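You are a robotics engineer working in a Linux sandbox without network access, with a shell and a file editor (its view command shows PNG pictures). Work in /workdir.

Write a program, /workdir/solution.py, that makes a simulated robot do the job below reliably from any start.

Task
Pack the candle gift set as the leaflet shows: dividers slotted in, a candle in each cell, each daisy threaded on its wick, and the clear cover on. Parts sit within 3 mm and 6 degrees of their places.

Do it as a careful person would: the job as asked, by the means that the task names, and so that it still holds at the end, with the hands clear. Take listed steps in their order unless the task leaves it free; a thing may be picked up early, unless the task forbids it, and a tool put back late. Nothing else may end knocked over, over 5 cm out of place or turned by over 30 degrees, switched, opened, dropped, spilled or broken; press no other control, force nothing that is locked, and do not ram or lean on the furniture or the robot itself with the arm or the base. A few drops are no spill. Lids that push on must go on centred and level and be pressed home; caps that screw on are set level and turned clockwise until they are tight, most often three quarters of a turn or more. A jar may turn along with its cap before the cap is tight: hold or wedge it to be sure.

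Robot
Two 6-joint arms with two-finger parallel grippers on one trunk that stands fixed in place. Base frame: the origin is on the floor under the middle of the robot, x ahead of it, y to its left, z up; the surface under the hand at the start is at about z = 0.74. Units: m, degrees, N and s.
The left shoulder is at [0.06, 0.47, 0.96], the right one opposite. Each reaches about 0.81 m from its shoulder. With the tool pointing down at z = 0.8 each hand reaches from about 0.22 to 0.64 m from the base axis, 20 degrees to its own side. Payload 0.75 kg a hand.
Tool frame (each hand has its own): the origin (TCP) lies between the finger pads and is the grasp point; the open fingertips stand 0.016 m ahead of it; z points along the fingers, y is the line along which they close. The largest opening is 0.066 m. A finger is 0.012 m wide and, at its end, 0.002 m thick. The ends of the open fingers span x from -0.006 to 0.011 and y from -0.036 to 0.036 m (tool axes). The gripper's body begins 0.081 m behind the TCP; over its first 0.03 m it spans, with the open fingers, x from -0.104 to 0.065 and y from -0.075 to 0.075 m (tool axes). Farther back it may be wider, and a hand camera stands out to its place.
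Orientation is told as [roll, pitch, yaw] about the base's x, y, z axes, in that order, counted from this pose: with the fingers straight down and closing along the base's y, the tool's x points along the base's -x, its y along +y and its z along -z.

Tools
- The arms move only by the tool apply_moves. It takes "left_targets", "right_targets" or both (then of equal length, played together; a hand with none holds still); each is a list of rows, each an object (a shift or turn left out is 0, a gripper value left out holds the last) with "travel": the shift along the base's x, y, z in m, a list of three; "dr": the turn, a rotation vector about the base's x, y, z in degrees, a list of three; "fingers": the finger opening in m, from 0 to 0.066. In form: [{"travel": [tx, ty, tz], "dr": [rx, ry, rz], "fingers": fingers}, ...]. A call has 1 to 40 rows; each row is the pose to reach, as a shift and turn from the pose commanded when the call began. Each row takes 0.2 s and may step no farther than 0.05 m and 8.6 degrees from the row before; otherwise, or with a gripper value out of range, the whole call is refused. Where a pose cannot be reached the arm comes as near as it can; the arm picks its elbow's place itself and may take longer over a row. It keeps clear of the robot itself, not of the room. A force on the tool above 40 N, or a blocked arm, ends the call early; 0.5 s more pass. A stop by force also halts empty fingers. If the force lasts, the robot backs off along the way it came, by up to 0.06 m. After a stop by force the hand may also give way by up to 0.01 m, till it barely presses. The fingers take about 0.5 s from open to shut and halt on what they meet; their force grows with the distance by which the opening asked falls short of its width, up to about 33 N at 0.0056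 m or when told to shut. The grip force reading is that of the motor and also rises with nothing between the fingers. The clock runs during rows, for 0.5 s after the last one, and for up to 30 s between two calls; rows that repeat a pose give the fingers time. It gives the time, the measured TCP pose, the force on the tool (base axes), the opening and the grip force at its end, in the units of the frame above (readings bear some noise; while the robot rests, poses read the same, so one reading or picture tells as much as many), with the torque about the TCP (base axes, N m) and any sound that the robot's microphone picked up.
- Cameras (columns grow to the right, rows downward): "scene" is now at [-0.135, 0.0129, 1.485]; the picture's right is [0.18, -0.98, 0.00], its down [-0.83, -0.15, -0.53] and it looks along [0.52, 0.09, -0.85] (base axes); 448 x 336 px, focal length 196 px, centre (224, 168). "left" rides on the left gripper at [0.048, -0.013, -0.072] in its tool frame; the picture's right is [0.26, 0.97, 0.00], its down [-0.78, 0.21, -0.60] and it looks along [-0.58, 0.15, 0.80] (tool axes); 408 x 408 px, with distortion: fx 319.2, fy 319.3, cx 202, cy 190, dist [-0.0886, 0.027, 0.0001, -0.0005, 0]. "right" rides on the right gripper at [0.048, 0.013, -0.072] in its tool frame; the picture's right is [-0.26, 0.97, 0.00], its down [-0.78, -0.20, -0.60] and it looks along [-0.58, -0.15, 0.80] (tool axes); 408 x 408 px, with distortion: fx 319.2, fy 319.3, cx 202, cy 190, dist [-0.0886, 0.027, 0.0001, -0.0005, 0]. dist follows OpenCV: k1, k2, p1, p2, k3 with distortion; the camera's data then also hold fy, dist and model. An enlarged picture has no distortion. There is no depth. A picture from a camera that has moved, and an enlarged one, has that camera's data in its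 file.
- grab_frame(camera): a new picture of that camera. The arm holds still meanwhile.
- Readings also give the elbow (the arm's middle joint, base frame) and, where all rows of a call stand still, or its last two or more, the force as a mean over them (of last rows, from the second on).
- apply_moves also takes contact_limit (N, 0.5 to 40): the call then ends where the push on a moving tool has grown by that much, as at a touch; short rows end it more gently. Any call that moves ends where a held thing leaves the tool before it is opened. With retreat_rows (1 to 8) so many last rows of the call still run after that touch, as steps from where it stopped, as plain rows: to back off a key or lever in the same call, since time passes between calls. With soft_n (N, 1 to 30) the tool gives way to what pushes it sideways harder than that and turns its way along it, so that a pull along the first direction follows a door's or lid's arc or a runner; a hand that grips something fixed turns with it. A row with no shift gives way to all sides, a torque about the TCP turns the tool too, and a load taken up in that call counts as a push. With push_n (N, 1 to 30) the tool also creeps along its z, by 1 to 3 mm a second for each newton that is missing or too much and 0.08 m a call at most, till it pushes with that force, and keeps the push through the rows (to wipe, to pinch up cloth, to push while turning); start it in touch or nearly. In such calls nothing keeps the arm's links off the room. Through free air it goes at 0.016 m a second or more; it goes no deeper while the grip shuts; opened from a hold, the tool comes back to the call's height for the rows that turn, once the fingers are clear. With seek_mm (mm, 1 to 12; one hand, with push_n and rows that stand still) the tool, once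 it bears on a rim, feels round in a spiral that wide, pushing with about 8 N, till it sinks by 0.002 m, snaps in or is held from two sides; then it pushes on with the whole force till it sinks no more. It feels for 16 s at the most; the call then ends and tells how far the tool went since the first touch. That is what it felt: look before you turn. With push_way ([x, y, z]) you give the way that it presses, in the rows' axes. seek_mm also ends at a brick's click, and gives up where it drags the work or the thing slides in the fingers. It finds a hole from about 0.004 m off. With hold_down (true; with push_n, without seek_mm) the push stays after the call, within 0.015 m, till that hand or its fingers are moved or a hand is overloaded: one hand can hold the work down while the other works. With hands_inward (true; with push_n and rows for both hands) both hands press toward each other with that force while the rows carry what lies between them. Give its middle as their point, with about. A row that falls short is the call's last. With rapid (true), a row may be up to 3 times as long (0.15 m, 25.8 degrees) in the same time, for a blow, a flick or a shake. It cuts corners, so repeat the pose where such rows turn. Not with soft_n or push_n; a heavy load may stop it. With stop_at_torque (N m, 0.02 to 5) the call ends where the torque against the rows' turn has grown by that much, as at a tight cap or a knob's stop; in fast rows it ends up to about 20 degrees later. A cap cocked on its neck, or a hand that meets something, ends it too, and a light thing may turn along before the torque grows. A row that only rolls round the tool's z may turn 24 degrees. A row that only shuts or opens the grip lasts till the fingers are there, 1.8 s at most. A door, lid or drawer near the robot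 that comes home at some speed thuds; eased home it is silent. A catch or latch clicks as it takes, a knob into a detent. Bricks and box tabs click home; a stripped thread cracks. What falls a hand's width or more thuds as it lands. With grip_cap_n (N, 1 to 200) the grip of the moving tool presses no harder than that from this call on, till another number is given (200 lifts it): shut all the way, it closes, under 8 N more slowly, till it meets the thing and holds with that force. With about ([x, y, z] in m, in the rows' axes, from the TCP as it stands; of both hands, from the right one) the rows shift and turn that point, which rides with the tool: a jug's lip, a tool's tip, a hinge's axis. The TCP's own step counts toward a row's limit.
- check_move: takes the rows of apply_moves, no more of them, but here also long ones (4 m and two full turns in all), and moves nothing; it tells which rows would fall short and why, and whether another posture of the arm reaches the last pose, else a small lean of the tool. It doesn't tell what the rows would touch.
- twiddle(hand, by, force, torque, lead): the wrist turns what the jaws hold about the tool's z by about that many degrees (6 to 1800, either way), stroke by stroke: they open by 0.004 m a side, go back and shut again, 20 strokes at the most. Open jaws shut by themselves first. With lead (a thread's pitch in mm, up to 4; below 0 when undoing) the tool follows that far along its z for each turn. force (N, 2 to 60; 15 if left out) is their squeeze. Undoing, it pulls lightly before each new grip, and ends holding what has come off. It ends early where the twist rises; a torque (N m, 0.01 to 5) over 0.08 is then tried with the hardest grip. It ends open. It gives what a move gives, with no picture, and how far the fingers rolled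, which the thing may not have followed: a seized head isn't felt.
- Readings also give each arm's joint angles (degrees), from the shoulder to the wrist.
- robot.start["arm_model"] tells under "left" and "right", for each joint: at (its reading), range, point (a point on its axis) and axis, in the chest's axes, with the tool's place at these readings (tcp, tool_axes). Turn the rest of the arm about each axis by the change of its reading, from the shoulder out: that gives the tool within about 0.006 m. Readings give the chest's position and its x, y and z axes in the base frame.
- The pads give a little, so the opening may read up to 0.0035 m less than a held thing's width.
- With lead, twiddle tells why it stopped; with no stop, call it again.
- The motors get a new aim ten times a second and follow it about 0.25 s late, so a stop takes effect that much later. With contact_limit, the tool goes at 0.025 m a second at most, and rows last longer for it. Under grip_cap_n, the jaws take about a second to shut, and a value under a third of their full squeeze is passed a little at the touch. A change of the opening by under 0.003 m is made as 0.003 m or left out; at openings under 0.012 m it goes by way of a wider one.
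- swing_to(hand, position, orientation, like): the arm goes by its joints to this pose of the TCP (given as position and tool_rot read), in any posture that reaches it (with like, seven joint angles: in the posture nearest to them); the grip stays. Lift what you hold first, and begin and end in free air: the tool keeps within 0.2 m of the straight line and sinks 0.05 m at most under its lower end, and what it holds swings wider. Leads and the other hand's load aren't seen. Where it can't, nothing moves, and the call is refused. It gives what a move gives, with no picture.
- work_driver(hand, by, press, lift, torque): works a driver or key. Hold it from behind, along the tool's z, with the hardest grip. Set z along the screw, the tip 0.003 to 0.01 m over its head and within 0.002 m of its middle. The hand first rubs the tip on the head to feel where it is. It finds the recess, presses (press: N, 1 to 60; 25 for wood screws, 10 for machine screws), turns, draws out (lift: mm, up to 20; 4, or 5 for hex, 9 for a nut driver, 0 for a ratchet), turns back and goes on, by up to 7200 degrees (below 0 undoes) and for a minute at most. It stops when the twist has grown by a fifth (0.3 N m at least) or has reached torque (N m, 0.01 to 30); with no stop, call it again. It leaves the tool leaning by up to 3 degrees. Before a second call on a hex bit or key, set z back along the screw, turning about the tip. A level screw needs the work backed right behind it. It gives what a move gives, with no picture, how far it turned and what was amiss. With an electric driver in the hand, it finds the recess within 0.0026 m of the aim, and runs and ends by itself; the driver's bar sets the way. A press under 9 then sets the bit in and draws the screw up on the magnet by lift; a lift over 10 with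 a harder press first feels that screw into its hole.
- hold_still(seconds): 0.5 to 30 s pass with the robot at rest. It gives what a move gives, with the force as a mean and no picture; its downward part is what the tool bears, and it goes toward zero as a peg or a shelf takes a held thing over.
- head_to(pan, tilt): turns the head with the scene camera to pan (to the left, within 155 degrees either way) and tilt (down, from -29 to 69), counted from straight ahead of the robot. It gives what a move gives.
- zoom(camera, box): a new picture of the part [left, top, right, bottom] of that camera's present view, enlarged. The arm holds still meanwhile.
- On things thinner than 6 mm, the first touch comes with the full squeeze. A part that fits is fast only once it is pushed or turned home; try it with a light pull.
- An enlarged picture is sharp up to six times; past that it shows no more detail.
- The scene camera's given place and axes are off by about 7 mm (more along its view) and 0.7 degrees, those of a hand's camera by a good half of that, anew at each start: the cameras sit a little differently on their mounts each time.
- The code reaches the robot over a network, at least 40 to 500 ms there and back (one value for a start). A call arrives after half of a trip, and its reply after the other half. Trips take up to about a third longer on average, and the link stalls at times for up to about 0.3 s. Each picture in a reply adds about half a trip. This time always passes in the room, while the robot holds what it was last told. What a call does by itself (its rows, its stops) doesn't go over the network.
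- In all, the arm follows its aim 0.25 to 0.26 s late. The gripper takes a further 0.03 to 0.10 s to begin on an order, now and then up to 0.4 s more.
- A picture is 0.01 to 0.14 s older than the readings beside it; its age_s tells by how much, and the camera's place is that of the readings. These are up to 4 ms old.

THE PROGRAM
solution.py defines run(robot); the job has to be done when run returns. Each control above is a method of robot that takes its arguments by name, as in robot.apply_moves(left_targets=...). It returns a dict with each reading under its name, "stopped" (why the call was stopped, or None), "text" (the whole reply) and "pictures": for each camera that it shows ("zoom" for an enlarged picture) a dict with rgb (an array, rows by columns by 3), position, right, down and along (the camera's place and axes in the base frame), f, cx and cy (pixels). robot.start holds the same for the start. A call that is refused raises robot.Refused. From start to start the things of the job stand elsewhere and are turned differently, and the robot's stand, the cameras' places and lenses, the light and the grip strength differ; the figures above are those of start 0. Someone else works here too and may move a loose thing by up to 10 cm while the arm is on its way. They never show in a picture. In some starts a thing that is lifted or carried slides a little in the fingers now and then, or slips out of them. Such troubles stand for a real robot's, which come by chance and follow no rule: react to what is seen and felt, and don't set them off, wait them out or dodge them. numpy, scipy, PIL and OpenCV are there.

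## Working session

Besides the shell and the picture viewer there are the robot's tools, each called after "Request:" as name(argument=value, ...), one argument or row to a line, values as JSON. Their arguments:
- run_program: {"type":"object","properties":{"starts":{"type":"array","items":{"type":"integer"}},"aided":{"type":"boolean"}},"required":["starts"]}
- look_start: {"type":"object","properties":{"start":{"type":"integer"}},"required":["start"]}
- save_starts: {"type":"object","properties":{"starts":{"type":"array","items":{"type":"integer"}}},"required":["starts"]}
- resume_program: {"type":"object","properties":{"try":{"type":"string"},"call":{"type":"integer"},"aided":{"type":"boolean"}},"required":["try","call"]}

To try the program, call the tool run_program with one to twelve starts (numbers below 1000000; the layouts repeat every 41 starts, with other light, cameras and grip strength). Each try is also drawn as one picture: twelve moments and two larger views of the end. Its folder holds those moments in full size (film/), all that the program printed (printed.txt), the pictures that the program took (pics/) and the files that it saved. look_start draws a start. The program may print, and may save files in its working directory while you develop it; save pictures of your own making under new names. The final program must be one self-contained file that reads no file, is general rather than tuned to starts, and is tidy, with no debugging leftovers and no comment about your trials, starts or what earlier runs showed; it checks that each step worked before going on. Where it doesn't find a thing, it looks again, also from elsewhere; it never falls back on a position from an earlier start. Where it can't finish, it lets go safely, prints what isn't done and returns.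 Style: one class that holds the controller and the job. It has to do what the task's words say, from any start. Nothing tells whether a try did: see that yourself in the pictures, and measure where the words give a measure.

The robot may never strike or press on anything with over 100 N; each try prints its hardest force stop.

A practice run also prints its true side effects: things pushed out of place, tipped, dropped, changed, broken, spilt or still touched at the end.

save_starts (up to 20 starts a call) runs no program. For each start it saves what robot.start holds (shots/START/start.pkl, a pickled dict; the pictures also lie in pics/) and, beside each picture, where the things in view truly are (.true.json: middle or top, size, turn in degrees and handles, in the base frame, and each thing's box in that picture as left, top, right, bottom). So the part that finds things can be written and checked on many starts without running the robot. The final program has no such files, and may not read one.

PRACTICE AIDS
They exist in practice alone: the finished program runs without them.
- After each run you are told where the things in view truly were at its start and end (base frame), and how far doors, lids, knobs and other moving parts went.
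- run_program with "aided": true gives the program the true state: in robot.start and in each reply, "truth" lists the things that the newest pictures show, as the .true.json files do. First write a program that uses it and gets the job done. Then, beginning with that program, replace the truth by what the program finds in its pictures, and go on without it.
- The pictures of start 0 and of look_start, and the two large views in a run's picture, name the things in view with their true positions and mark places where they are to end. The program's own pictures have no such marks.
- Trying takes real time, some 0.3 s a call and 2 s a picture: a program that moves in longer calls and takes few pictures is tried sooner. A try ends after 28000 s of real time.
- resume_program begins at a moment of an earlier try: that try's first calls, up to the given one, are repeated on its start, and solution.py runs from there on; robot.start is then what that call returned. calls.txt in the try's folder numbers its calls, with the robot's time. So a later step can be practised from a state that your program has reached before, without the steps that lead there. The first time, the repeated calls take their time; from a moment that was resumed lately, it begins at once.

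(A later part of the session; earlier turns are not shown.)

```bash
cd /workdir; cat src/b_models.py; cat src/c_arms.py
```

```text
# ---------------------------------------------------------------------------- the things

SHADES = {  # typical colour of a side and of a top
    "tray": ((150, 80, 110), (215, 150, 185)), "board": ((100, 70, 45), (125, 115, 150)),
    "table": ((100, 100, 100), (190, 192, 195)), "wood": ((105, 80, 50), (160, 130, 90)),
    "card": ((140, 130, 120), (205, 205, 200)), "ribbon": ((170, 40, 85), (215, 55, 110)),
    "unknown": ((135, 120, 150), (135, 120, 150)), "screen": ((1, 1, 1), (1, 1, 1)),
}
FLOOR, WALL, PITCH = 0.005, 0.027, 0.062    # the tray's floor and wall heights, and its cell size
CARD = 0.034                                # height of a divider


def box(middle, size, low, high, stuff):
    middle, half = np.array(middle, float), np.array(size) / 2
    return np.r_[middle - half, low], np.r_[middle + half, high], stuff


def tray_boxes():
    boxes = [box((0, 0), (0.141, 0.265), 0, FLOOR, "tray")]
    for side in (1, -1):
        boxes += [box((side * 0.06325, 0), (0.0025, 0.253), FLOOR, WALL, "tray"),
                  box((0, side * 0.12525), (0.129, 0.0025), FLOOR, WALL, "tray")]
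        for rib in (0.0033, -0.0033):
            boxes.append(box((rib, side * 0.122), (0.003, 0.004), FLOOR, 0.024, "tray"))
            boxes += [box((side * 0.06, k * PITCH + rib), (0.004, 0.003), FLOOR, 0.024, "tray") for k in (-1, 0, 1)]
    return boxes


def divider_boxes(long):
    """A divider that runs along y: a full strip, and a strip that the notches cut."""
    length, notches = (0.246, (-PITCH, 0, PITCH)) if long else (0.122, (0,))
    ends = [-length / 2] + [n + side * 0.0018 for n in notches for side in (-1, 1)] + [length / 2]
    full, cut = (0, CARD / 2) if long else (CARD / 2, 0)
    return [box((0, 0), (0.003, length), full, full + CARD / 2, "card")] + [
        box((0, (a + b) / 2), (0.003, b - a), cut, cut + CARD / 2, "card") for a, b in zip(ends[::2], ends[1::2])]


def moved_boxes(boxes, frame):
    corners = [carry(frame, [low, high]) for low, high, _ in boxes]
    return [(c.min(0), c.max(0), b[2]) for c, b in zip(corners, boxes)]


STANDS = [level(-0.107, 0, 0)] + [level(-0.148, y, 0) for y in (-0.155, 0, 0.155)]   # on the board
SLOTS = [level(0, 0, FLOOR)] + [level(0, k * PITCH, FLOOR, 90) for k in (-1, 0, 1)]  # in the tray
GROUND = [box((0, 0), (2, 2), -0.02, 0, "board")]


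def stand_boxes():
    return [box(stand[:2, 3] + (side * 0.0048, end * (0.04 if k else 0.09)), (0.006, 0.012), 0, 0.012, "wood")
            for k, stand in enumerate(STANDS) for side in (1, -1) for end in (1, -1)]


def board_boxes(standing):
    """The work board and the dividers that stand on it, seen from the tray's usual place."""
    return [box((-0.06, 0), (0.318, 0.798), TABLE - BOARD, 0, "board")] + stand_boxes() + [
        part for k in standing for part in moved_boxes(divider_boxes(k == 0), STANDS[k])]


def cast(eye, ways, low, high):
    """Distance to the first box that each ray meets, that box, and whether it meets its top."""
    scale = (1 / np.where(np.abs(ways) < 1e-9, 1e-9, ways)).T[..., None]
    a, b = scale * (low - eye).T[:, None], scale * (high - eye).T[:, None]
    entries = np.minimum(a, b)
    enter = entries.max(0)
    distance = np.where((enter < np.maximum(a, b).min(0)) & (enter > 0), enter, 9.0)
    first = np.arange(len(ways)), distance.argmin(1)
    return distance[first], first[1], entries[2][first] == enter[first]


def box_model(boxes, scenery=(), spacing=0.004):
    """Model of a thing made of boxes. Scenery stands behind it or hides it, and isn't fitted."""
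    points, tangents = [], []
    for low, high, stuff in boxes:
        for axis, corner in product(range(3), product((0, 1), repeat=2)):
            length = high[axis] - low[axis]
            if length > 0.008:
                count = int(length / (spacing * (3 if stuff == "board" else 1))) + 1
                part = np.tile(np.insert(np.array(corner, float), axis, 0), (count, 1))
                part[:, axis] = np.linspace(0.003 / length, 1 - 0.003 / length, count)
                points.append(low + part * (high - low))
                tangents.append(np.tile(np.eye(3)[axis], (count, 1)))
    points, tangents = np.vstack(points), np.vstack(tangents)
    every = list(boxes) + list(scenery) + [box((0, 0), (4, 4), -0.3, -0.2, "unknown")]
    low, high = (np.array([b[k] for b in every]) for k in (0, 1))
    shades = np.log(np.array([SHADES[b[2]] for b in every]) + 8.0)
    screens = np.array([b[2] == "screen" for b in every])

    def model(view, place):
        pixels, normals = edge_normals(view, place, points, tangents)
        near = np.flatnonzero(sample(view.free, pixels) > 0.99)
        if not len(near):
            return points[near], tangents[near], points[near]
        eye = carry(inv(place), view.pose[:3, 3])
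        (d1, box1, top1), (d2, box2, top2) = (
            cast(eye, rays(view, pixels[near] + side * normals[near]) @ place[:3, :3], low, high) for side in (0.2, -0.2))
        change = shades[box1, top1.astype(int)] - shades[box2, top2.astype(int)]
        shown = np.abs(np.minimum(d1, d2) - norm(points[near] - eye, axis=1)) < 0.002
        shown &= (norm(change, axis=1) > 0.1) & ~screens[box1] & ~screens[box2]
        return points[near[shown]], tangents[near[shown]], change[shown]

    return model


def joined(*members):
    """One model out of several, each given with its pose in the whole."""
    def model(view, place):
        parts = [(part(view, place @ frame), frame) for part, frame in members]
        return (np.vstack([carry(frame, edges[0]) for edges, frame in parts]),
                np.vstack([edges[1] @ frame[:3, :3].T for edges, frame in parts]),
                np.vstack([edges[2] for edges, _ in parts]))
    return model


def finger_model(opening):
    """The outline of the two fingers as the hand's own camera sees it, in the tool frame."""
    outline = 1e-3 * np.array([(-17.03, 3.85, -24), (-2.73, -0.1, 16), (6.97, -0.03, 16),
                               (6.97, 2.32, 16), (13.19, 14.8, -14)]) + (0, opening / 2, 0)
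    points, tangents = [], []
    for side, (k, count) in product((1, -1), ((0, 24), (1, 7), (3, 20))):
        a, b = outline[k:k + 2] * (1, side, 1)
        points.append(np.linspace(a, b, count + 2)[1:-1])
        tangents.append(np.tile(side * unit(b - a), (count, 1)))
    points, tangents = np.vstack(points), np.vstack(tangents)
    return lambda view, place: (points, tangents, -np.ones_like(points))


# ---------------------------------------------------------------------------- the arms

JOINTS = [0, 1, 3, 4, 5, 6]     # the third of the seven joints is fixed
REACH = 0.594                   # the farthest that the wrist goes from the shoulder
# How far an arm may differ from its readings: joint zeros, a step of its foot, a step of its tool.
DOUBT = np.array([0.5, 0.7, 1.0, 2.5, 2.5, 2.5, 0.015, 0.015, 0.006, 0.1, 0.1, 1.0] + [0.001] * 3 + [0.2] * 3)


def read_pose(reply, hand):
    axes = Rotation.from_euler("xyz", reply[hand + "_tool_rot"], degrees=True).as_matrix() @ DOWN
    return pose(reply[hand + "_position"], axes)


def make_arm(start, hand):
    model, chest = start["arm_model"][hand], np.array(start["chest position"])
    u, _, v = np.linalg.svd(np.array(model["tool_axes"]).T)
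    points, picture = np.array(model["point"])[JOINTS] + chest, start["pictures"][hand]
    mount = inv(read_pose(start, hand)) @ camera_pose(picture)
    return Bag(hand=hand, points=points, axes=unit(np.array(model["axis"])[JOINTS]), shoulder=points[1],
               zero=np.array(model["at"])[JOINTS], home=pose(model["tcp"] + chest, u @ v),
               limits=np.array(model["range"])[JOINTS], errors=np.zeros(18), spread=np.diag(DOUBT),
               stated_mount=mount, mount=mount, lens=make_view(picture, mount),
               command=read_pose(start, hand), ways=np.zeros(6), load=0.0)


def forward(arm, joints):
    """The tool's pose as it would be read, and its shift and turn per degree of each joint."""
    frame, axes, points = np.eye(4), np.empty((6, 3)), np.empty((6, 3))
    for k in range(6):
        axes[k], points[k] = frame[:3, :3] @ arm.axes[k], carry(frame, arm.points[k])
        spin = turn(arm.axes[k] * (joints[k] - arm.zero[k]))
        frame = frame @ pose(arm.points[k] - spin @ arm.points[k], spin)
    frame = frame @ arm.home
    return frame, np.vstack([np.radians(np.cross(axes, frame[:3, 3] - points)).T, axes.T])


def inverse(arm, goal, joints):
    for _ in range(40):
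        frame, slopes = forward(arm, joints)
        miss = step_between(frame, goal).reshape(2, 3) @ frame[:3, :3].T
        change = np.linalg.lstsq(slopes, miss.ravel(), rcond=None)[0]
        joints = joints + change * min(1, 15 / max(np.abs(change).max(), 1e-9))
        if np.abs(change).max() < 1e-3:
            return joints
    return None


def foot_of(arm, errors):
    shoulder = pose(arm.shoulder)
    return stepped(shoulder, errors[6:12]) @ inv(shoulder)


def true_tool(arm, joints, errors=None):
    errors = arm.errors if errors is None else errors
    return stepped(foot_of(arm, errors) @ forward(arm, joints + errors[:6])[0], errors[12:])


def wrist_of(arm, tool):
    """The wrist's place from the shoulder, and the tool's roll out of the arm's plane."""
    wrist = tool[:3, 3] - WRIST * tool[:3, 2] - arm.shoulder - arm.errors[6:9]
    across = np.cross(UP, wrist)
    return wrist, np.degrees(np.arctan2(-across @ tool[:3, 0], across @ tool[:3, 1]))


def joints_for(arm, tool, near=None):
    """The joint readings at which the tool truly has this pose; None if there are none."""
    if near is None:
        wrist, roll = wrist_of(arm, tool)
        near = np.array([arm.axes[0, 2] * heading(wrist), 20, 80, 0, 60, -roll * arm.axes[5] @ arm.home[:3, 2]])
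    goal = inv(foot_of(arm, arm.errors)) @ tool @ inv(stepped(np.eye(4), arm.errors[12:]))
    joints = inverse(arm, goal, near + arm.errors[:6])
    return None if joints is None else joints - arm.errors[:6]


def motor_lead(arm, joints, ways):
    """How far the motors must be told beyond a posture, against weight and against friction."""
    tool, slopes = forward(arm, joints)
    levers = np.degrees(slopes[2])
    wrist_lever = norm((tool[:3, 3] - WRIST * tool[:3, 2] - arm.shoulder)[:2])
    sag = np.array([0, 0.36 - 2.6 * wrist_lever, -0.47, 2.6 * levers[3], 0.9 * levers[4], 0])
    sag += arm.load * levers * (0, 0.5, 0.8, 2, 2, 0)
    return sag + ways * (0.13, 0.2 - 0.52 * sag[1], 0.38, 0, 0, 0)


def seen_slopes(arm, joints, thing):
    """A fixed thing's pose in the hand camera's frame, and how it changes with the arm's errors."""
    seen = [inv(true_tool(arm, joints, arm.errors + probe) @ arm.mount) @ thing
            for probe in np.vstack([np.zeros(18), np.diag(DOUBT * 1e-3)])]
    return seen[0], np.stack([step_between(seen[0], other) for other in seen[1:]], 1) / (DOUBT * 1e-3)


def calibrate(arm, sightings, thing):
    """Find the arm's errors that best explain its sightings of a thing at a known place."""
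    slack = np.diag(np.square([0.00025] * 3 + [0.1] * 3))
    for lap in range(4):
        normal, pull = np.diag(DOUBT ** -2), arm.errors / DOUBT ** 2
        for sighting in sightings:
            seen, slopes = seen_slopes(arm, sighting.joints, thing)
            miss = step_between(sighting.seen, seen)
            weight = sighting.sharpness @ inv(np.eye(6) + slack @ sighting.sharpness)
            sighting.strain = miss @ weight @ miss
            weight = weight / (1 + (lap > 1) * sighting.strain / 25)
            normal, pull = normal + slopes.T @ weight @ slopes, pull + slopes.T @ weight @ miss
        arm.errors = arm.errors - np.linalg.solve(normal, pull)
    arm.spread = np.linalg.cholesky(inv(normal))
```

```bash
cd /workdir; cat cal1.py; cat solution.py; cat pk.py; cat plot.py
```

```text
import sys,glob,pickle,time
exec(open('src/a_base.py').read()+open('src/b_models.py').read())
np.set_printoptions(precision=2,suppress=True,linewidth=200)
def draw(v,model,T,sc=1):
    p,px,n,ch=usable_edges(v,model,T);off=edge_offsets(v,px,n,ch,2);im=cv2.resize(v.rgb,None,fx=sc,fy=sc,interpolation=cv2.INTER_CUBIC)
    im=(im*(0.6+0.4*cv2.resize(v.free,None,fx=sc,fy=sc)[...,None])).astype(np.uint8)
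    for a,o in zip(px,off):
        a=(a+.5)*sc-.5;cv2.circle(im,(int(a[0]*16),int(a[1]*16)),12,(0,255,0) if abs(o)<.7 else (255,0,0),-1,cv2.LINE_AA,4)
    return np.ascontiguousarray((im[::-1,::-1] if v.pose[2,1]>0 else im)[...,::-1])
if __name__=='__main__':
  model=box_model(tray_boxes()+board_boxes(range(4)),[box((0,0),(2,2),-.03,-.009,'table')])
  ims=[]
  for run,y in(('008_start3',.13),('008_start10',.08)):
    st=pickle.load(open(f'runs/{run}/start.pk','rb'));F=level(.513,y,BOARD)
    for h in('left','right'):
        arm=make_arm(st,h);t0=time.time()
        v=make_view(st['pictures'][h],arm.mount);fm=finger_model(st[h+'_opening'])
        sp=np.array([.003]*3+[.4]*3);T=hunt(v,fm,np.eye(4),sp,(.003,.0015,.0007));r=fit([v],fm,T,sp,(.0015,.0007,.0005),prior=np.eye(4),grain=0)
        arm.sightings.append(Bag(joints=None,thing=None,seen=inv(v.pose)@r.pose,sharpness=r.sharpness,settled=False));calibrate(arm)
        print(run,h,'fingers',r.share,arm.errors[12:]*[1e3,1e3,1e3,1,1,1],time.time()-t0)
        for f in sorted(glob.glob(f'runs/{run}/*_{h}.pkl')):
            t0=time.time();d=pickle.load(open(f,'rb'));P=d['pictures'][h]
            q=inverse(arm,camera_pose(P)@inv(arm.mount),np.array(d['last'][h+'_joint angles'])[JOINTS])
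            v=make_view(P,true_camera(arm,q));hide_fingers(v,true_tool(arm,q),.066)
            S=seen_slopes(arm,q,F)@arm.spread;S=np.linalg.cholesky(S@S.T+np.diag(np.square([.0005]*3+[.15]*3)))
            big=norm(S[:3]);T=hunt(v,model,F,S,(.008,.004,.002,.001,.0007)) if big>.002 else F
            r=fit([v],model,T,S,(.003,.0015,.001),prior=F)
            s=step_between(F,r.pose)*[1e3,1e3,1e3,1,1,1]
            arm.sightings.append(Bag(joints=q,thing=F,seen=inv(v.pose)@r.pose,sharpness=r.sharpness,settled=False));calibrate(arm)
            print(f[-12:],'%.1f'%(big*1e3),s,'%.2f'%r.share,r.count,'%.1f'%arm.sightings[-1].strain,'%.2fs'%(time.time()-t0))
            if len(arm.sightings)<4: ims.append(draw(v,model,r.pose))
        print(arm.errors*np.r_[[1]*6,[1e3]*3,[1]*3,[1e3]*3,[1]*3],np.array([s.strain for s in arm.sightings]).round())
        pickle.dump(arm,open(f'tmp/arm_{run}_{h}.pk','wb'))
  cv2.imwrite('tmp/a.png',np.vstack([np.hstack(ims[:4]),np.hstack(ims[4:8])]))
"""Pack the candle gift set: dividers, candles, daisies and the clear cover.

Lengths are in metres, angles in degrees, and poses are 4 x 4 matrices. A "step" is a
shift and a rotation vector, six numbers in the axes of the pose that it is applied to.
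"""
from functools import lru_cache
from itertools import product
from types import SimpleNamespace as Bag

import cv2
import numpy as np
from numpy.linalg import inv, norm
from scipy.spatial.transform import Rotation

BOARD, TABLE = 0.749, 0.740         # heights of the work board and of the table under it
UP = np.array([0.0, 0.0, 1.0])
DOWN = np.diag([-1.0, 1.0, -1.0])   # axes of a tool that points straight down
TIP = 0.016                         # the fingertips stand this far ahead of the TCP
WRIST = 0.2                         # the wrist lies this far behind the TCP
WIDE = 0.066


# ---------------------------------------------------------------------------- geometry

def turn(vector):
    return cv2.Rodrigues(np.radians(np.asarray(vector, float)))[0]


def pose(place=(0.0, 0.0, 0.0), axes=np.eye(3)):
    result = np.eye(4)
    result[:3, :3], result[:3, 3] = axes, place
    return result


def level(x, y, z, yaw=0.0):
    return pose((x, y, z), turn((0, 0, yaw)))


def stepped(start, step):
    return start @ pose(step[:3], turn(step[3:]))


def step_between(start, end):
    relative = inv(start) @ end
    return np.r_[relative[:3, 3], Rotation.from_matrix(relative[:3, :3]).as_rotvec(degrees=True)]


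def shifted(start, shift):
    return pose(start[:3, 3] + shift, start[:3, :3])


def carry(frame, points):
    return np.asarray(points, float) @ frame[:3, :3].T + frame[:3, 3]


def unit(vectors):
    return vectors / np.maximum(norm(vectors, axis=-1, keepdims=True), 1e-12)


def heading(vector):
    return np.degrees(np.arctan2(vector[1], vector[0]))


def tilt_of(frame):
    return np.degrees(np.arccos(np.clip(frame[2, 2], -1, 1)))


def circle(radius, height, angles):
    angles = np.radians(angles)
    return np.stack(np.broadcast_arrays(radius * np.cos(angles), radius * np.sin(angles), height), -1)


def gripper_gap(points, opening):
    """Rough distance from points, given in the tool frame, to the gripper."""
    x, y, back = points[..., 0], np.abs(points[..., 1]), TIP - points[..., 2]
    up = np.clip(back, 0, 0.06)
    finger = np.max([-back, opening / 2 - y, 0.95 * (y - opening / 2 - 0.0015 - 0.4 * up),
                     0.9 * (x - 0.004 - 0.5 * up), 0.9 * (-x - 0.004 - 0.4 * up)], axis=0)
    body = np.max([0.092 - back, y - 0.078, x - 0.04, -x - 0.105], axis=0)
    camera = np.max([0.08 - back, y - 0.03, x - 0.07, -x], axis=0)
    return np.min([finger, body, camera], axis=0)


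# ---------------------------------------------------------------------------- pictures

def camera_pose(picture):
    u, _, v = np.linalg.svd(np.array([picture["right"], picture["down"], picture["along"]], float).T)
    return pose(picture["position"], u @ v)


def make_view(picture, place):
    """A picture with its lens and the camera's pose; `free` marks the usable pixels."""
    rgb = np.asarray(picture["rgb"])
    return Bag(rgb=rgb, tone=np.log(cv2.GaussianBlur(rgb.astype(np.float32), (0, 0), 0.6) + 8), pose=place,
               focal=np.array([picture["f"], picture.get("fy", picture["f"])]),
               centre=np.array([picture["cx"], picture["cy"]]) - 0.5,
               lens=np.array(picture.get("dist", np.zeros(5)), float),
               free=np.ones(rgb.shape[:2], np.float32))


def project(view, points):
    local = (points - view.pose[:3, 3]) @ view.pose[:3, :3]
    xy = local[..., :2] / np.maximum(local[..., 2:], 1e-3)
    if view.lens.any():
        k1, k2, p1, p2, k3 = view.lens
        x, y = xy[..., 0], xy[..., 1]
        r2 = np.minimum(x * x + y * y, 1.5)
        gain = 1 + r2 * (k1 + r2 * (k2 + r2 * k3))
        xy = np.stack([x * gain + 2 * p1 * x * y + p2 * (r2 + 2 * x * x),
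                       y * gain + 2 * p2 * x * y + p1 * (r2 + 2 * y * y)], -1)
    return xy * view.focal + view.centre


def rays(view, pixels):
    flat = (np.asarray(pixels, float).reshape(-1, 1, 2) - view.centre) / view.focal
    xy = cv2.undistortPoints(flat, np.eye(3), view.lens).reshape(-1, 2)
    return unit(np.c_[xy, np.ones(len(xy))] @ view.pose[:3, :3].T).reshape(np.shape(pixels)[:-1] + (3,))


def sample(image, pixels):
    """Interpolated values of an image; zero outside it."""
    flat = np.asarray(pixels, np.float32).reshape(-1, 2)
    count = len(flat)
    flat = np.vstack([flat, np.zeros((1024 - count % 1024, 2), np.float32)]).reshape(-1, 1024, 2)
    values = cv2.remap(image, flat, None, cv2.INTER_LINEAR).reshape((-1,) + image.shape[2:])
    return values[:count].reshape(np.shape(pixels)[:-1] + image.shape[2:])


def pixel_size(view, point):
    return norm(point - view.pose[:3, 3]) / view.focal[0]


def hide_fingers(view, tool, opening):
    height, width = view.free.shape
    grid = np.stack(np.meshgrid(np.arange(1.5, width, 4), np.arange(1.5, height, 4)), -1)
    eye, ways = carry(inv(tool), view.pose[:3, 3]), rays(view, grid) @ tool[:3, :3]
    depths = np.r_[np.arange(-0.058, TIP, 0.003), TIP]
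    points = eye + ways[..., None, :] * ((depths - eye[2]) / ways[..., 2:])[..., None]
    free = (gripper_gap(points, opening).min(-1) > 0.0008).astype(np.float32)
    view.free = (cv2.resize(free, (width, height)) > 0.9).astype(np.float32)


# ---------------------------------------------------------------------------- fitting
# A model is a function of a view and a pose. It gives the thing's edges that show in the
# view: points and tangents in the thing's own frame, and the change of colour across each.

def edge_normals(view, place, points, tangents):
    pixels = project(view, carry(place, points))
    along = project(view, carry(place, points + 1e-4 * tangents)) - pixels
    return pixels, unit(along[:, ::-1] * [-1, 1])


def usable_edges(view, model, place):
    points, tangents, change = model(view, place)
    pixels, normals = edge_normals(view, place, points, tangents)
    keep = (sample(view.free, pixels + 2 * normals) > 0.99) & (sample(view.free, pixels - 2 * normals) > 0.99)
    return points[keep], pixels[keep], normals[keep], unit(change[keep])


def edge_offsets(view, pixels, normals, change, reach):
    """How far along each normal the picture shows that change of colour; NaN where it doesn't."""
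    gap = max(1, int(reach / 5))
    along = 0.5 * np.arange(-int(2 * reach) - gap - 1, int(2 * reach) + gap + 2)
    line = pixels[:, None] + along[:, None] * normals[:, None]
    side = 1.5 * (normals[:, ::-1] * [1, -1])[:, None]
    colour = sum(np.exp(sample(view.tone, line + k * side)) for k in (-1, 0, 1))
    profile = np.einsum("nkc,nc->nk", colour / colour.mean(1, keepdims=True), change)
    free = sample(view.free, line + side) * sample(view.free, line - side) > 0.99
    slope = np.where(free[:, 2 * gap:] & free[:, :-2 * gap], profile[:, 2 * gap:] - profile[:, :-2 * gap], np.nan)
    before, here, after = slope[:, :-2], slope[:, 1:-1], slope[:, 2:]
    along = along[gap + 1:-gap - 1]
    peak = (here >= before) & (here > after) & (here > 0.025)
    merit = np.sqrt(np.where(peak, here, 0)) * np.exp(-(along / reach) ** 2)
    best = np.arange(len(merit)), merit.argmax(1)
    vertex = 0.25 * (before - after)[best] / np.minimum((before - 2 * here + after)[best], -1e-9)
    return np.where(merit[best] > 0, along[best[1]] + vertex, np.nan)


def fit(views, model, start, spread, reaches, prior=None, grain=0.00012):
    """Draw a model onto the edges in the views, searching `reaches` (m) to either side in turn.

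    The pose may leave `prior` (or `start`) by steps spread @ u with u of about unit size.
    The result tells the pose, how sharply it is known, and what share of the edges agreed.
    """
    spread = np.diag(spread) if np.ndim(spread) == 1 else spread
    prior = start if prior is None else prior
    u = np.linalg.lstsq(spread, step_between(prior, start), rcond=None)[0]
    probes = np.diag([1e-5] * 3 + [0.01] * 3)
    place = stepped(prior, spread @ u)
    for reach in reaches:
        found, expected = [], 0
        for view in views:
            points, pixels, normals, change = usable_edges(view, model, place)
            if len(points):
                size = pixel_size(view, carry(place, points.mean(0)))
                width = max(reach / size, 2.0)
                offsets = edge_offsets(view, pixels, normals, change, width)
                seen = np.isfinite(offsets)
                found.append((view, points[seen], (pixels + offsets[:, None] * normals)[seen], normals[seen],
                              max(width / 6, grain / size, 0.3)))
                expected += len(points)
        if sum(len(entry[1]) for entry in found) < 6:
            return Bag(pose=place, sharpness=np.zeros((6, 6)), share=0.0, count=0)

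        def misses(trial):
            return np.concatenate([((project(v, carry(trial, p)) - at) * n).sum(1) / noise
                                   for v, p, at, n, noise in found])

        for _ in range(4):
            miss = misses(place)
            slopes = np.stack([(misses(stepped(place, p)) - miss) / p.sum() for p in probes], 1)
            weighted = slopes.T / (1 + miss ** 2)
            sharpness = weighted @ slopes
            u -= np.linalg.solve(spread.T @ sharpness @ spread + np.eye(len(u)), spread.T @ weighted @ miss + u)
            place = stepped(prior, spread @ u)
    count = int((np.abs(misses(place)) < 2).sum())
    return Bag(pose=place, sharpness=sharpness, share=count / expected, count=count)


def hunt(view, model, start, spread, blurs):
    """Search widely for a model's pose: draw many poses, keep the best, draw again among them."""
    spread = np.diag(spread) if np.ndim(spread) == 1 else spread
    chance = np.random.default_rng(0)
    slopes = [cv2.Sobel(view.tone, cv2.CV_32F, 1 - k, k, scale=0.125) * view.free[..., None] for k in (0, 1)]
    size = pixel_size(view, start[:3, 3])
    draws, place = 1.3 * chance.standard_normal((2500, spread.shape[1])), start
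    for blur in blurs:
        points, _, normals, change = usable_edges(view, model, place)
        if len(points) < 6:
            break
        some = chance.permutation(len(points))[:250]
        steps = draws @ spread.T
        turns = Rotation.from_rotvec(steps[:, 3:], degrees=True).as_matrix()
        pixels = project(view, carry(start, points[some] @ turns.transpose(0, 2, 1) + steps[:, None, :3]))
        width = max(blur / size, 0.7)
        slope = sum(np.einsum("mnc,nc->mn", sample(cv2.GaussianBlur(slopes[k], (0, 0), width), pixels),
                              change[some] * normals[some, k, None]) for k in (0, 1))
        merit = np.tanh(6 * width * slope).sum(1) - 0.5 * (draws ** 2).sum(1)
        best = draws[np.argsort(-merit)[:40]]
        place = stepped(start, spread @ best[0])
        scatter = chance.standard_normal((1000, 40)) @ (best - best.mean(0)) / 40 ** 0.5
        draws = np.vstack([best, best[chance.integers(0, 20, 1000)] + 0.8 * scatter])
    return place


# ---------------------------------------------------------------------------- the things

SHADES = {  # typical colour of a side and of a top
    "tray": ((150, 80, 110), (215, 150, 185)), "board": ((100, 70, 45), (125, 115, 150)),
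    "table": ((100, 100, 100), (190, 192, 195)), "wood": ((105, 80, 50), (160, 130, 90)),
    "card": ((140, 130, 120), (205, 205, 200)), "ribbon": ((170, 40, 85), (215, 55, 110)),
    "unknown": ((135, 120, 150), (135, 120, 150)), "screen": ((1, 1, 1), (1, 1, 1)),
}
FLOOR, WALL, PITCH = 0.005, 0.027, 0.062    # the tray's floor and wall heights, and its cell size
CARD = 0.034                                # height of a divider


def box(middle, size, low, high, stuff):
    middle, half = np.array(middle, float), np.array(size) / 2
    return np.r_[middle - half, low], np.r_[middle + half, high], stuff


def tray_boxes():
    boxes = [box((0, 0), (0.141, 0.265), 0, FLOOR, "tray")]
    for side in (1, -1):
        boxes += [box((side * 0.06325, 0), (0.0025, 0.253), FLOOR, WALL, "tray"),
                  box((0, side * 0.12525), (0.129, 0.0025), FLOOR, WALL, "tray")]
        for rib in (0.0033, -0.0033):
            boxes.append(box((rib, side * 0.122), (0.003, 0.004), FLOOR, 0.024, "tray"))
            boxes += [box((side * 0.06, k * PITCH + rib), (0.004, 0.003), FLOOR, 0.024, "tray") for k in (-1, 0, 1)]
    return boxes


def divider_boxes(long):
    """A divider that runs along y: a full strip, and a strip that the notches cut."""
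    length, notches = (0.246, (-PITCH, 0, PITCH)) if long else (0.122, (0,))
    ends = [-length / 2] + [n + side * 0.0018 for n in notches for side in (-1, 1)] + [length / 2]
    full, cut = (0, CARD / 2) if long else (CARD / 2, 0)
    return [box((0, 0), (0.003, length), full, full + CARD / 2, "card")] + [
        box((0, (a + b) / 2), (0.003, b - a), cut, cut + CARD / 2, "card") for a, b in zip(ends[::2], ends[1::2])]


def moved_boxes(boxes, frame):
    corners = [carry(frame, [low, high]) for low, high, _ in boxes]
    return [(c.min(0), c.max(0), b[2]) for c, b in zip(corners, boxes)]


STANDS = [level(-0.107, 0, 0)] + [level(-0.148, y, 0) for y in (-0.155, 0, 0.155)]   # on the board
SLOTS = [level(0, 0, FLOOR)] + [level(0, k * PITCH, FLOOR, 90) for k in (-1, 0, 1)]  # in the tray
GROUND = [box((0, 0), (2, 2), -0.02, 0, "board")]


def stand_boxes():
    return [box(stand[:2, 3] + (side * 0.0048, end * (0.04 if k else 0.09)), (0.006, 0.012), 0, 0.012, "wood")
            for k, stand in enumerate(STANDS) for side in (1, -1) for end in (1, -1)]


def board_boxes(standing):
    """The work board and the dividers that stand on it, seen from the tray's usual place."""
    return [box((-0.06, 0), (0.318, 0.798), TABLE - BOARD, 0, "board")] + stand_boxes() + [
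        part for k in standing for part in moved_boxes(divider_boxes(k == 0), STANDS[k])]


def cast(eye, ways, low, high):
    """Distance to the first box that each ray meets, that box, and whether it meets its top."""
    scale = (1 / np.where(np.abs(ways) < 1e-9, 1e-9, ways)).T[..., None]
    a, b = scale * (low - eye).T[:, None], scale * (high - eye).T[:, None]
    entries = np.minimum(a, b)
    enter = entries.max(0)
    distance = np.where((enter < np.maximum(a, b).min(0)) & (enter > 0), enter, 9.0)
    first = np.arange(len(ways)), distance.argmin(1)
    return distance[first], first[1], entries[2][first] == enter[first]


def box_model(boxes, scenery=(), spacing=0.004):
    """Model of a thing made of boxes. Scenery stands behind it or hides it, and isn't fitted."""
    points, tangents = [], []
    for low, high, stuff in boxes:
        for axis, corner in product(range(3), product((0, 1), repeat=2)):
            length = high[axis] - low[axis]
            if length > 0.008:
                count = int(length / (spacing * (3 if stuff == "board" else 1))) + 1
                part = np.tile(np.insert(np.array(corner, float), axis, 0), (count, 1))
                part[:, axis] = np.linspace(0.003 / length, 1 - 0.003 / length, count)
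                points.append(low + part * (high - low))
                tangents.append(np.tile(np.eye(3)[axis], (count, 1)))
    points, tangents = np.vstack(points), np.vstack(tangents)
    every = list(boxes) + list(scenery) + [box((0, 0), (4, 4), -0.3, -0.2, "unknown")]
    low, high = (np.array([b[k] for b in every]) for k in (0, 1))
    shades = np.log(np.array([SHADES[b[2]] for b in every]) + 8.0)
    screens = np.array([b[2] == "screen" for b in every])

    def model(view, place):
        pixels, normals = edge_normals(view, place, points, tangents)
        near = np.flatnonzero(sample(view.free, pixels) > 0.99)
        if not len(near):
            return points[near], tangents[near], points[near]
        eye = carry(inv(place), view.pose[:3, 3])
        (d1, box1, top1), (d2, box2, top2) = (
            cast(eye, rays(view, pixels[near] + side * normals[near]) @ place[:3, :3], low, high) for side in (0.2, -0.2))
        change = shades[box1, top1.astype(int)] - shades[box2, top2.astype(int)]
        shown = np.abs(np.minimum(d1, d2) - norm(points[near] - eye, axis=1)) < 0.002
        shown &= (norm(change, axis=1) > 0.1) & ~screens[box1] & ~screens[box2]
        return points[near[shown]], tangents[near[shown]], change[shown]

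    return model


def joined(*members):
    """One model out of several, each given with its pose in the whole."""
    def model(view, place):
        parts = [(part(view, place @ frame), frame) for part, frame in members]
        return (np.vstack([carry(frame, edges[0]) for edges, frame in parts]),
                np.vstack([edges[1] @ frame[:3, :3].T for edges, frame in parts]),
                np.vstack([edges[2] for edges, _ in parts]))
    return model


def finger_model(opening):
    """The outline of the two fingers as the hand's own camera sees it, in the tool frame."""
    outline = 1e-3 * np.array([(-17.03, 3.85, -24), (-2.73, -0.1, 16), (6.97, -0.03, 16),
                               (6.97, 2.32, 16), (13.19, 14.8, -14)]) + (0, opening / 2, 0)
    points, tangents = [], []
    for side, (k, count) in product((1, -1), ((0, 24), (1, 7), (3, 20))):
        a, b = outline[k:k + 2] * (1, side, 1)
        points.append(np.linspace(a, b, count + 2)[1:-1])
        tangents.append(np.tile(side * unit(b - a), (count, 1)))
    points, tangents = np.vstack(points), np.vstack(tangents)
    return lambda view, place: (points, tangents, -np.ones_like(points))


# ---------------------------------------------------------------------------- the arms

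JOINTS = [0, 1, 3, 4, 5, 6]     # the third of the seven joints is fixed
# How far an arm may differ from its readings: joint zeros, foot, camera mount.
DOUBT = np.array([0.5, 0.7, 1.0, 2.5, 2.5, 2.5, 0.01, 0.01, 0.006, 0.1, 0.1, 0.1, 0.0025, 0.0025, 0.004, 0.35, 0.35, 0.35])


def read_pose(reply, hand):
    axes = Rotation.from_euler("xyz", reply[hand + "_tool_rot"], degrees=True).as_matrix() @ DOWN
    return pose(reply[hand + "_position"], axes)


def make_arm(start, hand):
    model, chest = start["arm_model"][hand], np.array(start["chest position"])
    u, _, v = np.linalg.svd(np.array(model["tool_axes"]).T)
    points = np.array(model["point"])[JOINTS] + chest
    return Bag(hand=hand, points=points, axes=unit(np.array(model["axis"])[JOINTS]), shoulder=points[1],
               zero=np.array(model["at"])[JOINTS], home=pose(model["tcp"] + chest, u @ v),
               limits=np.array(model["range"])[JOINTS], errors=np.zeros(18), spread=np.diag(DOUBT), sightings=[],
               mount=inv(read_pose(start, hand)) @ camera_pose(start["pictures"][hand]))


def forward(arm, joints):
    """The tool's pose as it would be read, and its shift and turn per degree of each joint."""
    frame, axes, points = np.eye(4), np.empty((6, 3)), np.empty((6, 3))
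    for k in range(6):
        axes[k], points[k] = frame[:3, :3] @ arm.axes[k], carry(frame, arm.points[k])
        spin = turn(arm.axes[k] * (joints[k] - arm.zero[k]))
        frame = frame @ pose(arm.points[k] - spin @ arm.points[k], spin)
    frame = frame @ arm.home
    return frame, np.vstack([np.radians(np.cross(axes, frame[:3, 3] - points)).T, axes.T])


def inverse(arm, goal, joints):
    for _ in range(40):
        frame, slopes = forward(arm, joints)
        miss = step_between(frame, goal).reshape(2, 3) @ frame[:3, :3].T
        change = np.linalg.lstsq(slopes, miss.ravel(), rcond=None)[0]
        joints = joints + change * min(1, 15 / max(np.abs(change).max(), 1e-9))
        if np.abs(change).max() < 1e-3:
            return joints
    return None


def foot_of(arm, errors):
    shoulder = pose(arm.shoulder)
    return stepped(shoulder, errors[6:12]) @ inv(shoulder)


def true_tool(arm, joints, errors=None):
    errors = arm.errors if errors is None else errors
    return foot_of(arm, errors) @ forward(arm, joints + errors[:6])[0]


def true_camera(arm, joints, errors=None):
    errors = arm.errors if errors is None else errors
    return true_tool(arm, joints, errors) @ stepped(arm.mount, errors[12:])


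def as_seen(arm, joints, thing, errors):
    """A fixed thing's pose in the camera's frame; without joints, that of the hand's own tool."""
    if joints is None:
        return inv(stepped(arm.mount, errors[12:]))
    return inv(true_camera(arm, joints, errors)) @ thing


def seen_slopes(arm, joints, thing):
    here = as_seen(arm, joints, thing, arm.errors)
    return np.stack([step_between(here, as_seen(arm, joints, thing, arm.errors + probe)) / probe.sum()
                     for probe in np.diag(DOUBT * 1e-3)], 1)


def calibrate(arm):
    """Find the arm's errors that best explain its sightings of things at known places."""
    slack = np.diag(np.square([0.00015] * 3 + [0.04] * 3))
    for _ in range(3):
        normal, pull = np.diag(DOUBT ** -2), arm.errors / DOUBT ** 2
        for sighting in arm.sightings:
            slopes = seen_slopes(arm, sighting.joints, sighting.thing)
            miss = step_between(sighting.seen, as_seen(arm, sighting.joints, sighting.thing, arm.errors))
            weight = sighting.sharpness @ inv(np.eye(6) + slack @ sighting.sharpness)
            sighting.strain = miss @ weight @ miss
            if sighting.settled:
                weight = weight / (1 + sighting.strain / 40)
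            normal, pull = normal + slopes.T @ weight @ slopes, pull + slopes.T @ weight @ miss
        arm.errors = arm.errors - np.linalg.solve(normal, pull)
    for sighting in arm.sightings:
        sighting.settled = True
    arm.spread = np.linalg.cholesky(inv(normal))
import pickle
def rpy(T): return list(Rotation.from_matrix(T[:3,:3]@DOWN).as_euler('xyz',degrees=True))
def run(robot):
    st=robot.start;h='left';a=make_arm(st,h);out=[]
    M=turn((0,0,-38.5));T=pose((.5,.12,.87),M@turn((0,-12,0))@DOWN);r=robot.swing_to(hand=h,position=list(T[:3,3]),orientation=rpy(T));c=[np.zeros(3)];q0=inverse(a,T,np.array(r[h+'_joint angles'])[JOINTS])
    def play(name,ps):
        ps=np.array(ps,float);r=robot.apply_moves(left_targets=[dict(travel=list(M@(p-c[0])*1e-3)) for p in ps]);c[0]=ps[-1]
        if name: out.append((name,c[0],M.T@(r['left_position']-T[:3,3])*1e3,inverse(a,read_pose(r,h),q0)))
    Z=lambda zs:[(0,0,z) for z in zs]
    play('',[(0,8,25),(0,8,25),(0,0,25)])
    for k in range(12): play('cycle',Z([15,30,30,20,12,6,3,1,0]))
    for k in range(4):
        play('steps',Z([15,30,30,20,12,6,3,1,0]))
        for z in range(1,9): play('steps',Z([-2*z]))
    for k in range(12):
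        play('enter',Z([15,30,30,20,12,6,3,1,0]));play('enter',Z([-2,-4,-6]))
    play('',Z([15,30,30,20,12,6,3,1,0]))
    for k in list(range(16))+list(range(16,-4,-1)): play('radial',[(.3*k,0,0)])
    for k in list(range(16))+list(range(16,-4,-1)): play('tangent',[(0,.3*k,0)])
    for k in range(20): play('rest',[(0,0,8)])
    pickle.dump((st,out),open('out.pk','wb'))
import sys,pickle,glob
from PIL import Image,ImageDraw
import numpy as np
# usage: pk.py out cols scale files(.pkl)...
out,cols,sc=sys.argv[1],int(sys.argv[2]),float(sys.argv[3])
ims=[]
for f in sys.argv[4:]:
    d=pickle.load(open(f,'rb')); P=list(d['pictures'].values())[0] if 'pictures' in d else d
    i=Image.fromarray(P['rgb'])
    if P['down'][2]>0: i=i.rotate(180)
    i=i.resize((int(i.width*sc),int(i.height*sc)),Image.LANCZOS)
    ImageDraw.Draw(i).text((2,2),f.split('/')[-1][:-4],fill=(255,255,0)); ims.append(i)
w=max(i.width for i in ims);h=max(i.height for i in ims)
M=Image.new('RGB',(w*min(cols,len(ims)),h*((len(ims)+cols-1)//cols)))
for k,i in enumerate(ims): M.paste(i,((k%cols)*w,(k//cols)*h))
M.save(out)
import numpy as np, cv2
COL=[(200,60,0),(0,0,220),(0,140,0),(0,0,0),(180,0,180),(0,150,200)]
def panel(series,w=700,h=190,title='',xs=None,line=True):
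    im=np.full((h,w,3),255,np.uint8)
    allv=np.concatenate([np.asarray(s,float) for s in series]); lo,hi=np.nanmin(allv),np.nanmax(allv)
    if hi-lo<1e-9: hi=lo+1
    X=[np.arange(len(s)) if xs is None else np.asarray(xs[k] if isinstance(xs,list) else xs) for k,s in enumerate(series)]
    x0,x1=min(x.min() for x in X),max(x.max() for x in X)
    st=10**np.floor(np.log10((hi-lo)/2)); st*= 1 if (hi-lo)/st<8 else 2 if (hi-lo)/st<14 else 5
    Y=lambda v:int(h-8-(v-lo)/(hi-lo)*(h-22))
    for g in np.arange(np.ceil(lo/st)*st,hi,st):
        cv2.line(im,(45,Y(g)),(w,Y(g)),(215,215,215)); cv2.putText(im,f'{g:.4g}' if abs(g)>1e-9 else '0',(0,Y(g)+4),0,.38,(0,0,0))
    for k,s in enumerate(series):
        pts=[(int(48+(x-x0)/(x1-x0+1e-12)*(w-55)),Y(v)) for x,v in zip(X[k],s) if np.isfinite(v)]
        if line and pts: cv2.polylines(im,[np.array(pts)],False,COL[k%6],1,cv2.LINE_AA)
        for p in pts: cv2.circle(im,p,2,COL[k%6],-1)
    cv2.putText(im,f'{title}  x:{x0:.3g}..{x1:.3g}',(50,11),0,.42,(0,0,0)); cv2.rectangle(im,(0,0),(w-1,h-1),(120,120,120))
    return im
def save(rows,f='tmp/a.png'): cv2.imwrite(f,np.vstack([np.hstack(r) for r in rows]))
```

```bash
cd /workdir; ls runs/005_start3 runs/006_start3 runs/009_start4 runs/010_start4 | head -120; python3 -c "
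import pickle
d=pickle.load(open('shots/3/start.pkl','rb'));print(d.keys())
import json
print(open('shots/3/pics/000_scene.true.json').read()[:2500])"
```

```text
runs/005_start3:
000_scene.pkl
001_zscene.pkl
002_zscene.pkl
003_zscene.pkl
004_zscene.pkl
005_zscene.pkl
calls.txt
film
film.png
pics
printed.txt
solution.py

runs/006_start3:
000_right.pkl
001_zrightlie_top.pkl
002_right.pkl
003_zrightlie_a.pkl
004_right.pkl
005_zrightlie_b.pkl
006_right.pkl
007_zrightside.pkl
008_right.pkl
009_zrighttop.pkl
010_right.pkl
011_zrightobl.pkl
012_left.pkl
013_zleftdtop.pkl
014_left.pkl
015_zleftdobl.pkl
016_left.pkl
017_zleftdside.pkl
018_left.pkl
019_zleftsd.pkl
020_zleftsd2.pkl
021_left.pkl
022_zleftld.pkl
023_zleftld2.pkl
024_left.pkl
025_zleftstand.pkl
026_left.pkl
027_zleftrib.pkl
028_left.pkl
029_zleftribtop.pkl
calls.txt
film
film.png
log.pkl
pics
printed.txt
solution.py

runs/009_start4:
000_left.pkl
001_zleftside.pkl
002_zleftside2.pkl
003_left.pkl
004_zleftfront.pkl
005_zleftfront2.pkl
006_right0.044.pkl
007_right0.027.pkl
008_right0.012.pkl
009_right0.0.pkl
calls.txt
film
film.png
pics
printed.txt
solution.py
start.pk

runs/010_start4:
000_left.pkl
001_zleftbowtop.pkl
002_left.pkl
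003_zleftbowa.pkl
004_left.pkl
005_zleftbowb.pkl
006_left.pkl
calls.txt
film
film.png
log.pkl
pics
printed.txt
solution.py
start.pk
dict_keys(['stopped', 'text', 'time_s', 'left_position', 'left_tool_rot', 'left_wrist_force', 'left_moment', 'left_opening', 'left_grip_force', 'left_joint angles', 'left_elbow', 'right_position', 'right_tool_rot', 'right_wrist_force', 'right_moment', 'right_opening', 'right_grip_force', 'right_joint angles', 'right_elbow', 'chest position', 'chest axes', 'head pan, tilt', 'pictures', 'arm_model'])
{"time_s": 0.0, "things": [{"name": "long divider", "centre": [0.406, 0.13, 0.766], "size": [0.246, 0.003, 0.034], "yaw": -90.0, "tilt": 0, "foot_top_z": [0.749, 0.783], "box": [164, 177, 227, 186]}, {"name": "short divider", "centre": [0.365, 0.285, 0.766], "size": [0.122, 0.003, 0.034], "yaw": -90.0, "tilt": 0, "foot_top_z": [0.749, 0.783], "box": [138, 184, 171, 192]}, {"name": "short divider", "centre": [0.365, 0.13, 0.766], "size": [0.122, 0.003, 0.034], "yaw": -90.0, "tilt": 0, "foot_top_z": [0.749, 0.783], "box": [178, 187, 210, 194]}, {"name": "short divider", "centre": [0.365, -0.025, 0.766], "size": [0.122, 0.003, 0.034], "yaw": -90.0, "tilt": 0, "foot_top_z": [0.749, 0.783], "box": [219, 189, 251, 196]}, {"name": "ivory tulip candle", "centre": [0.53, -0.268, 0.783], "size": [0.044, 0.043, 0.069], "yaw": 131.0, "tilt": 0, "foot_top_z": [0.749, 0.818], "box": [288, 153, 300, 168]}, {"name": "ivory tulip candle", "centre": [0.32, -0.153, 0.783], "size": [0.044, 0.043, 0.069], "yaw": 167.0, "tilt": 0, "foot_top_z": [0.749, 0.818], "box": [264, 194, 277, 210]}, {"name": "teal wax daisy", "centre": [0.307, 0.098, 0.753], "size": [0.027, 0.027, 0.009], "yaw": 118.0, "tilt": 0, "foot_top_z": [0.749, 0.758], "box": [197, 202, 205, 209]}, {"name":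 "ivory tulip candle", "centre": [0.609, -0.317, 0.758], "size": [0.044, 0.043, 0.069], "yaw": 4.0, "tilt": 80, "foot_top_z": [0.728, 0.788], "box": [292, 147, 308, 156]}, {"name": "pink wax daisy", "centre": [0.423, 0.332, 0.753], "size": [0.027, 0.027, 0.009], "yaw": 127.0, "tilt": 0, "foot_top_z": [0.749, 0.758], "box": [144, 174, 151, 180]}, {"name": "lilac tulip candle", "centre": [0.486, -0.089, 0.783], "size": [0.044, 0.043, 0.069], "yaw": -4.0, "tilt": 0, "foot_top_z": [0.749, 0.818], "box": [246, 159, 257, 174]}, {"name": "lilac tulip candle", "centre": [0.555, -0.148, 0.783], "size": [0.044, 0.043, 0.069], "yaw": 38.0, "tilt": 0, "foot_top_z": [0.749, 0.818], "box": [260, 148, 271, 162]}, {"name": "ivory tulip candle", "centre": [0.428, -0.324, 0.759], "size": [0.044, 0.043, 0.069], "yaw": 10.0, "tilt": 80, "foot_top_z": [0.723, 0.795], "box": [300, 179, 316, 190]}, {"name": "pink wax daisy", "centre": [0.321, 0.325, 0.753], "size": [0.027, 0.027, 0.009], "yaw": -136.0, "tilt": 0, "foot_top_z": [0.749, 0.758], "box": [139, 195, 146, 202]}, {"name": "ivory tulip candle", "centre": [0.578, -0.07, 0.783], "size": [0.044, 0.043, 0.069], "yaw": 145.0, "tilt": 0, "foot_top_z": [0.749, 0.818], "box": [242, 14
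```

View /workdir/start0/pics/000_scene.png

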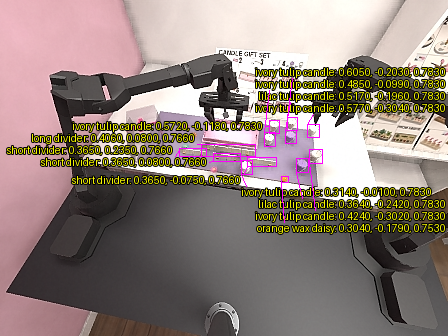

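```bash
cd /workdir; python3 pk.py tmp/a.png 3 1.3 runs/005_start3/*.pkl; python3 pk.py tmp/b.png 4 1 runs/006_start3/00[0-9]*.pkl runs/006_start3/01[0-7]_z*.pkl; python3 pk.py tmp/c.png 4 1 runs/010_start4/00*.pkl
```

```text
(no output)
```

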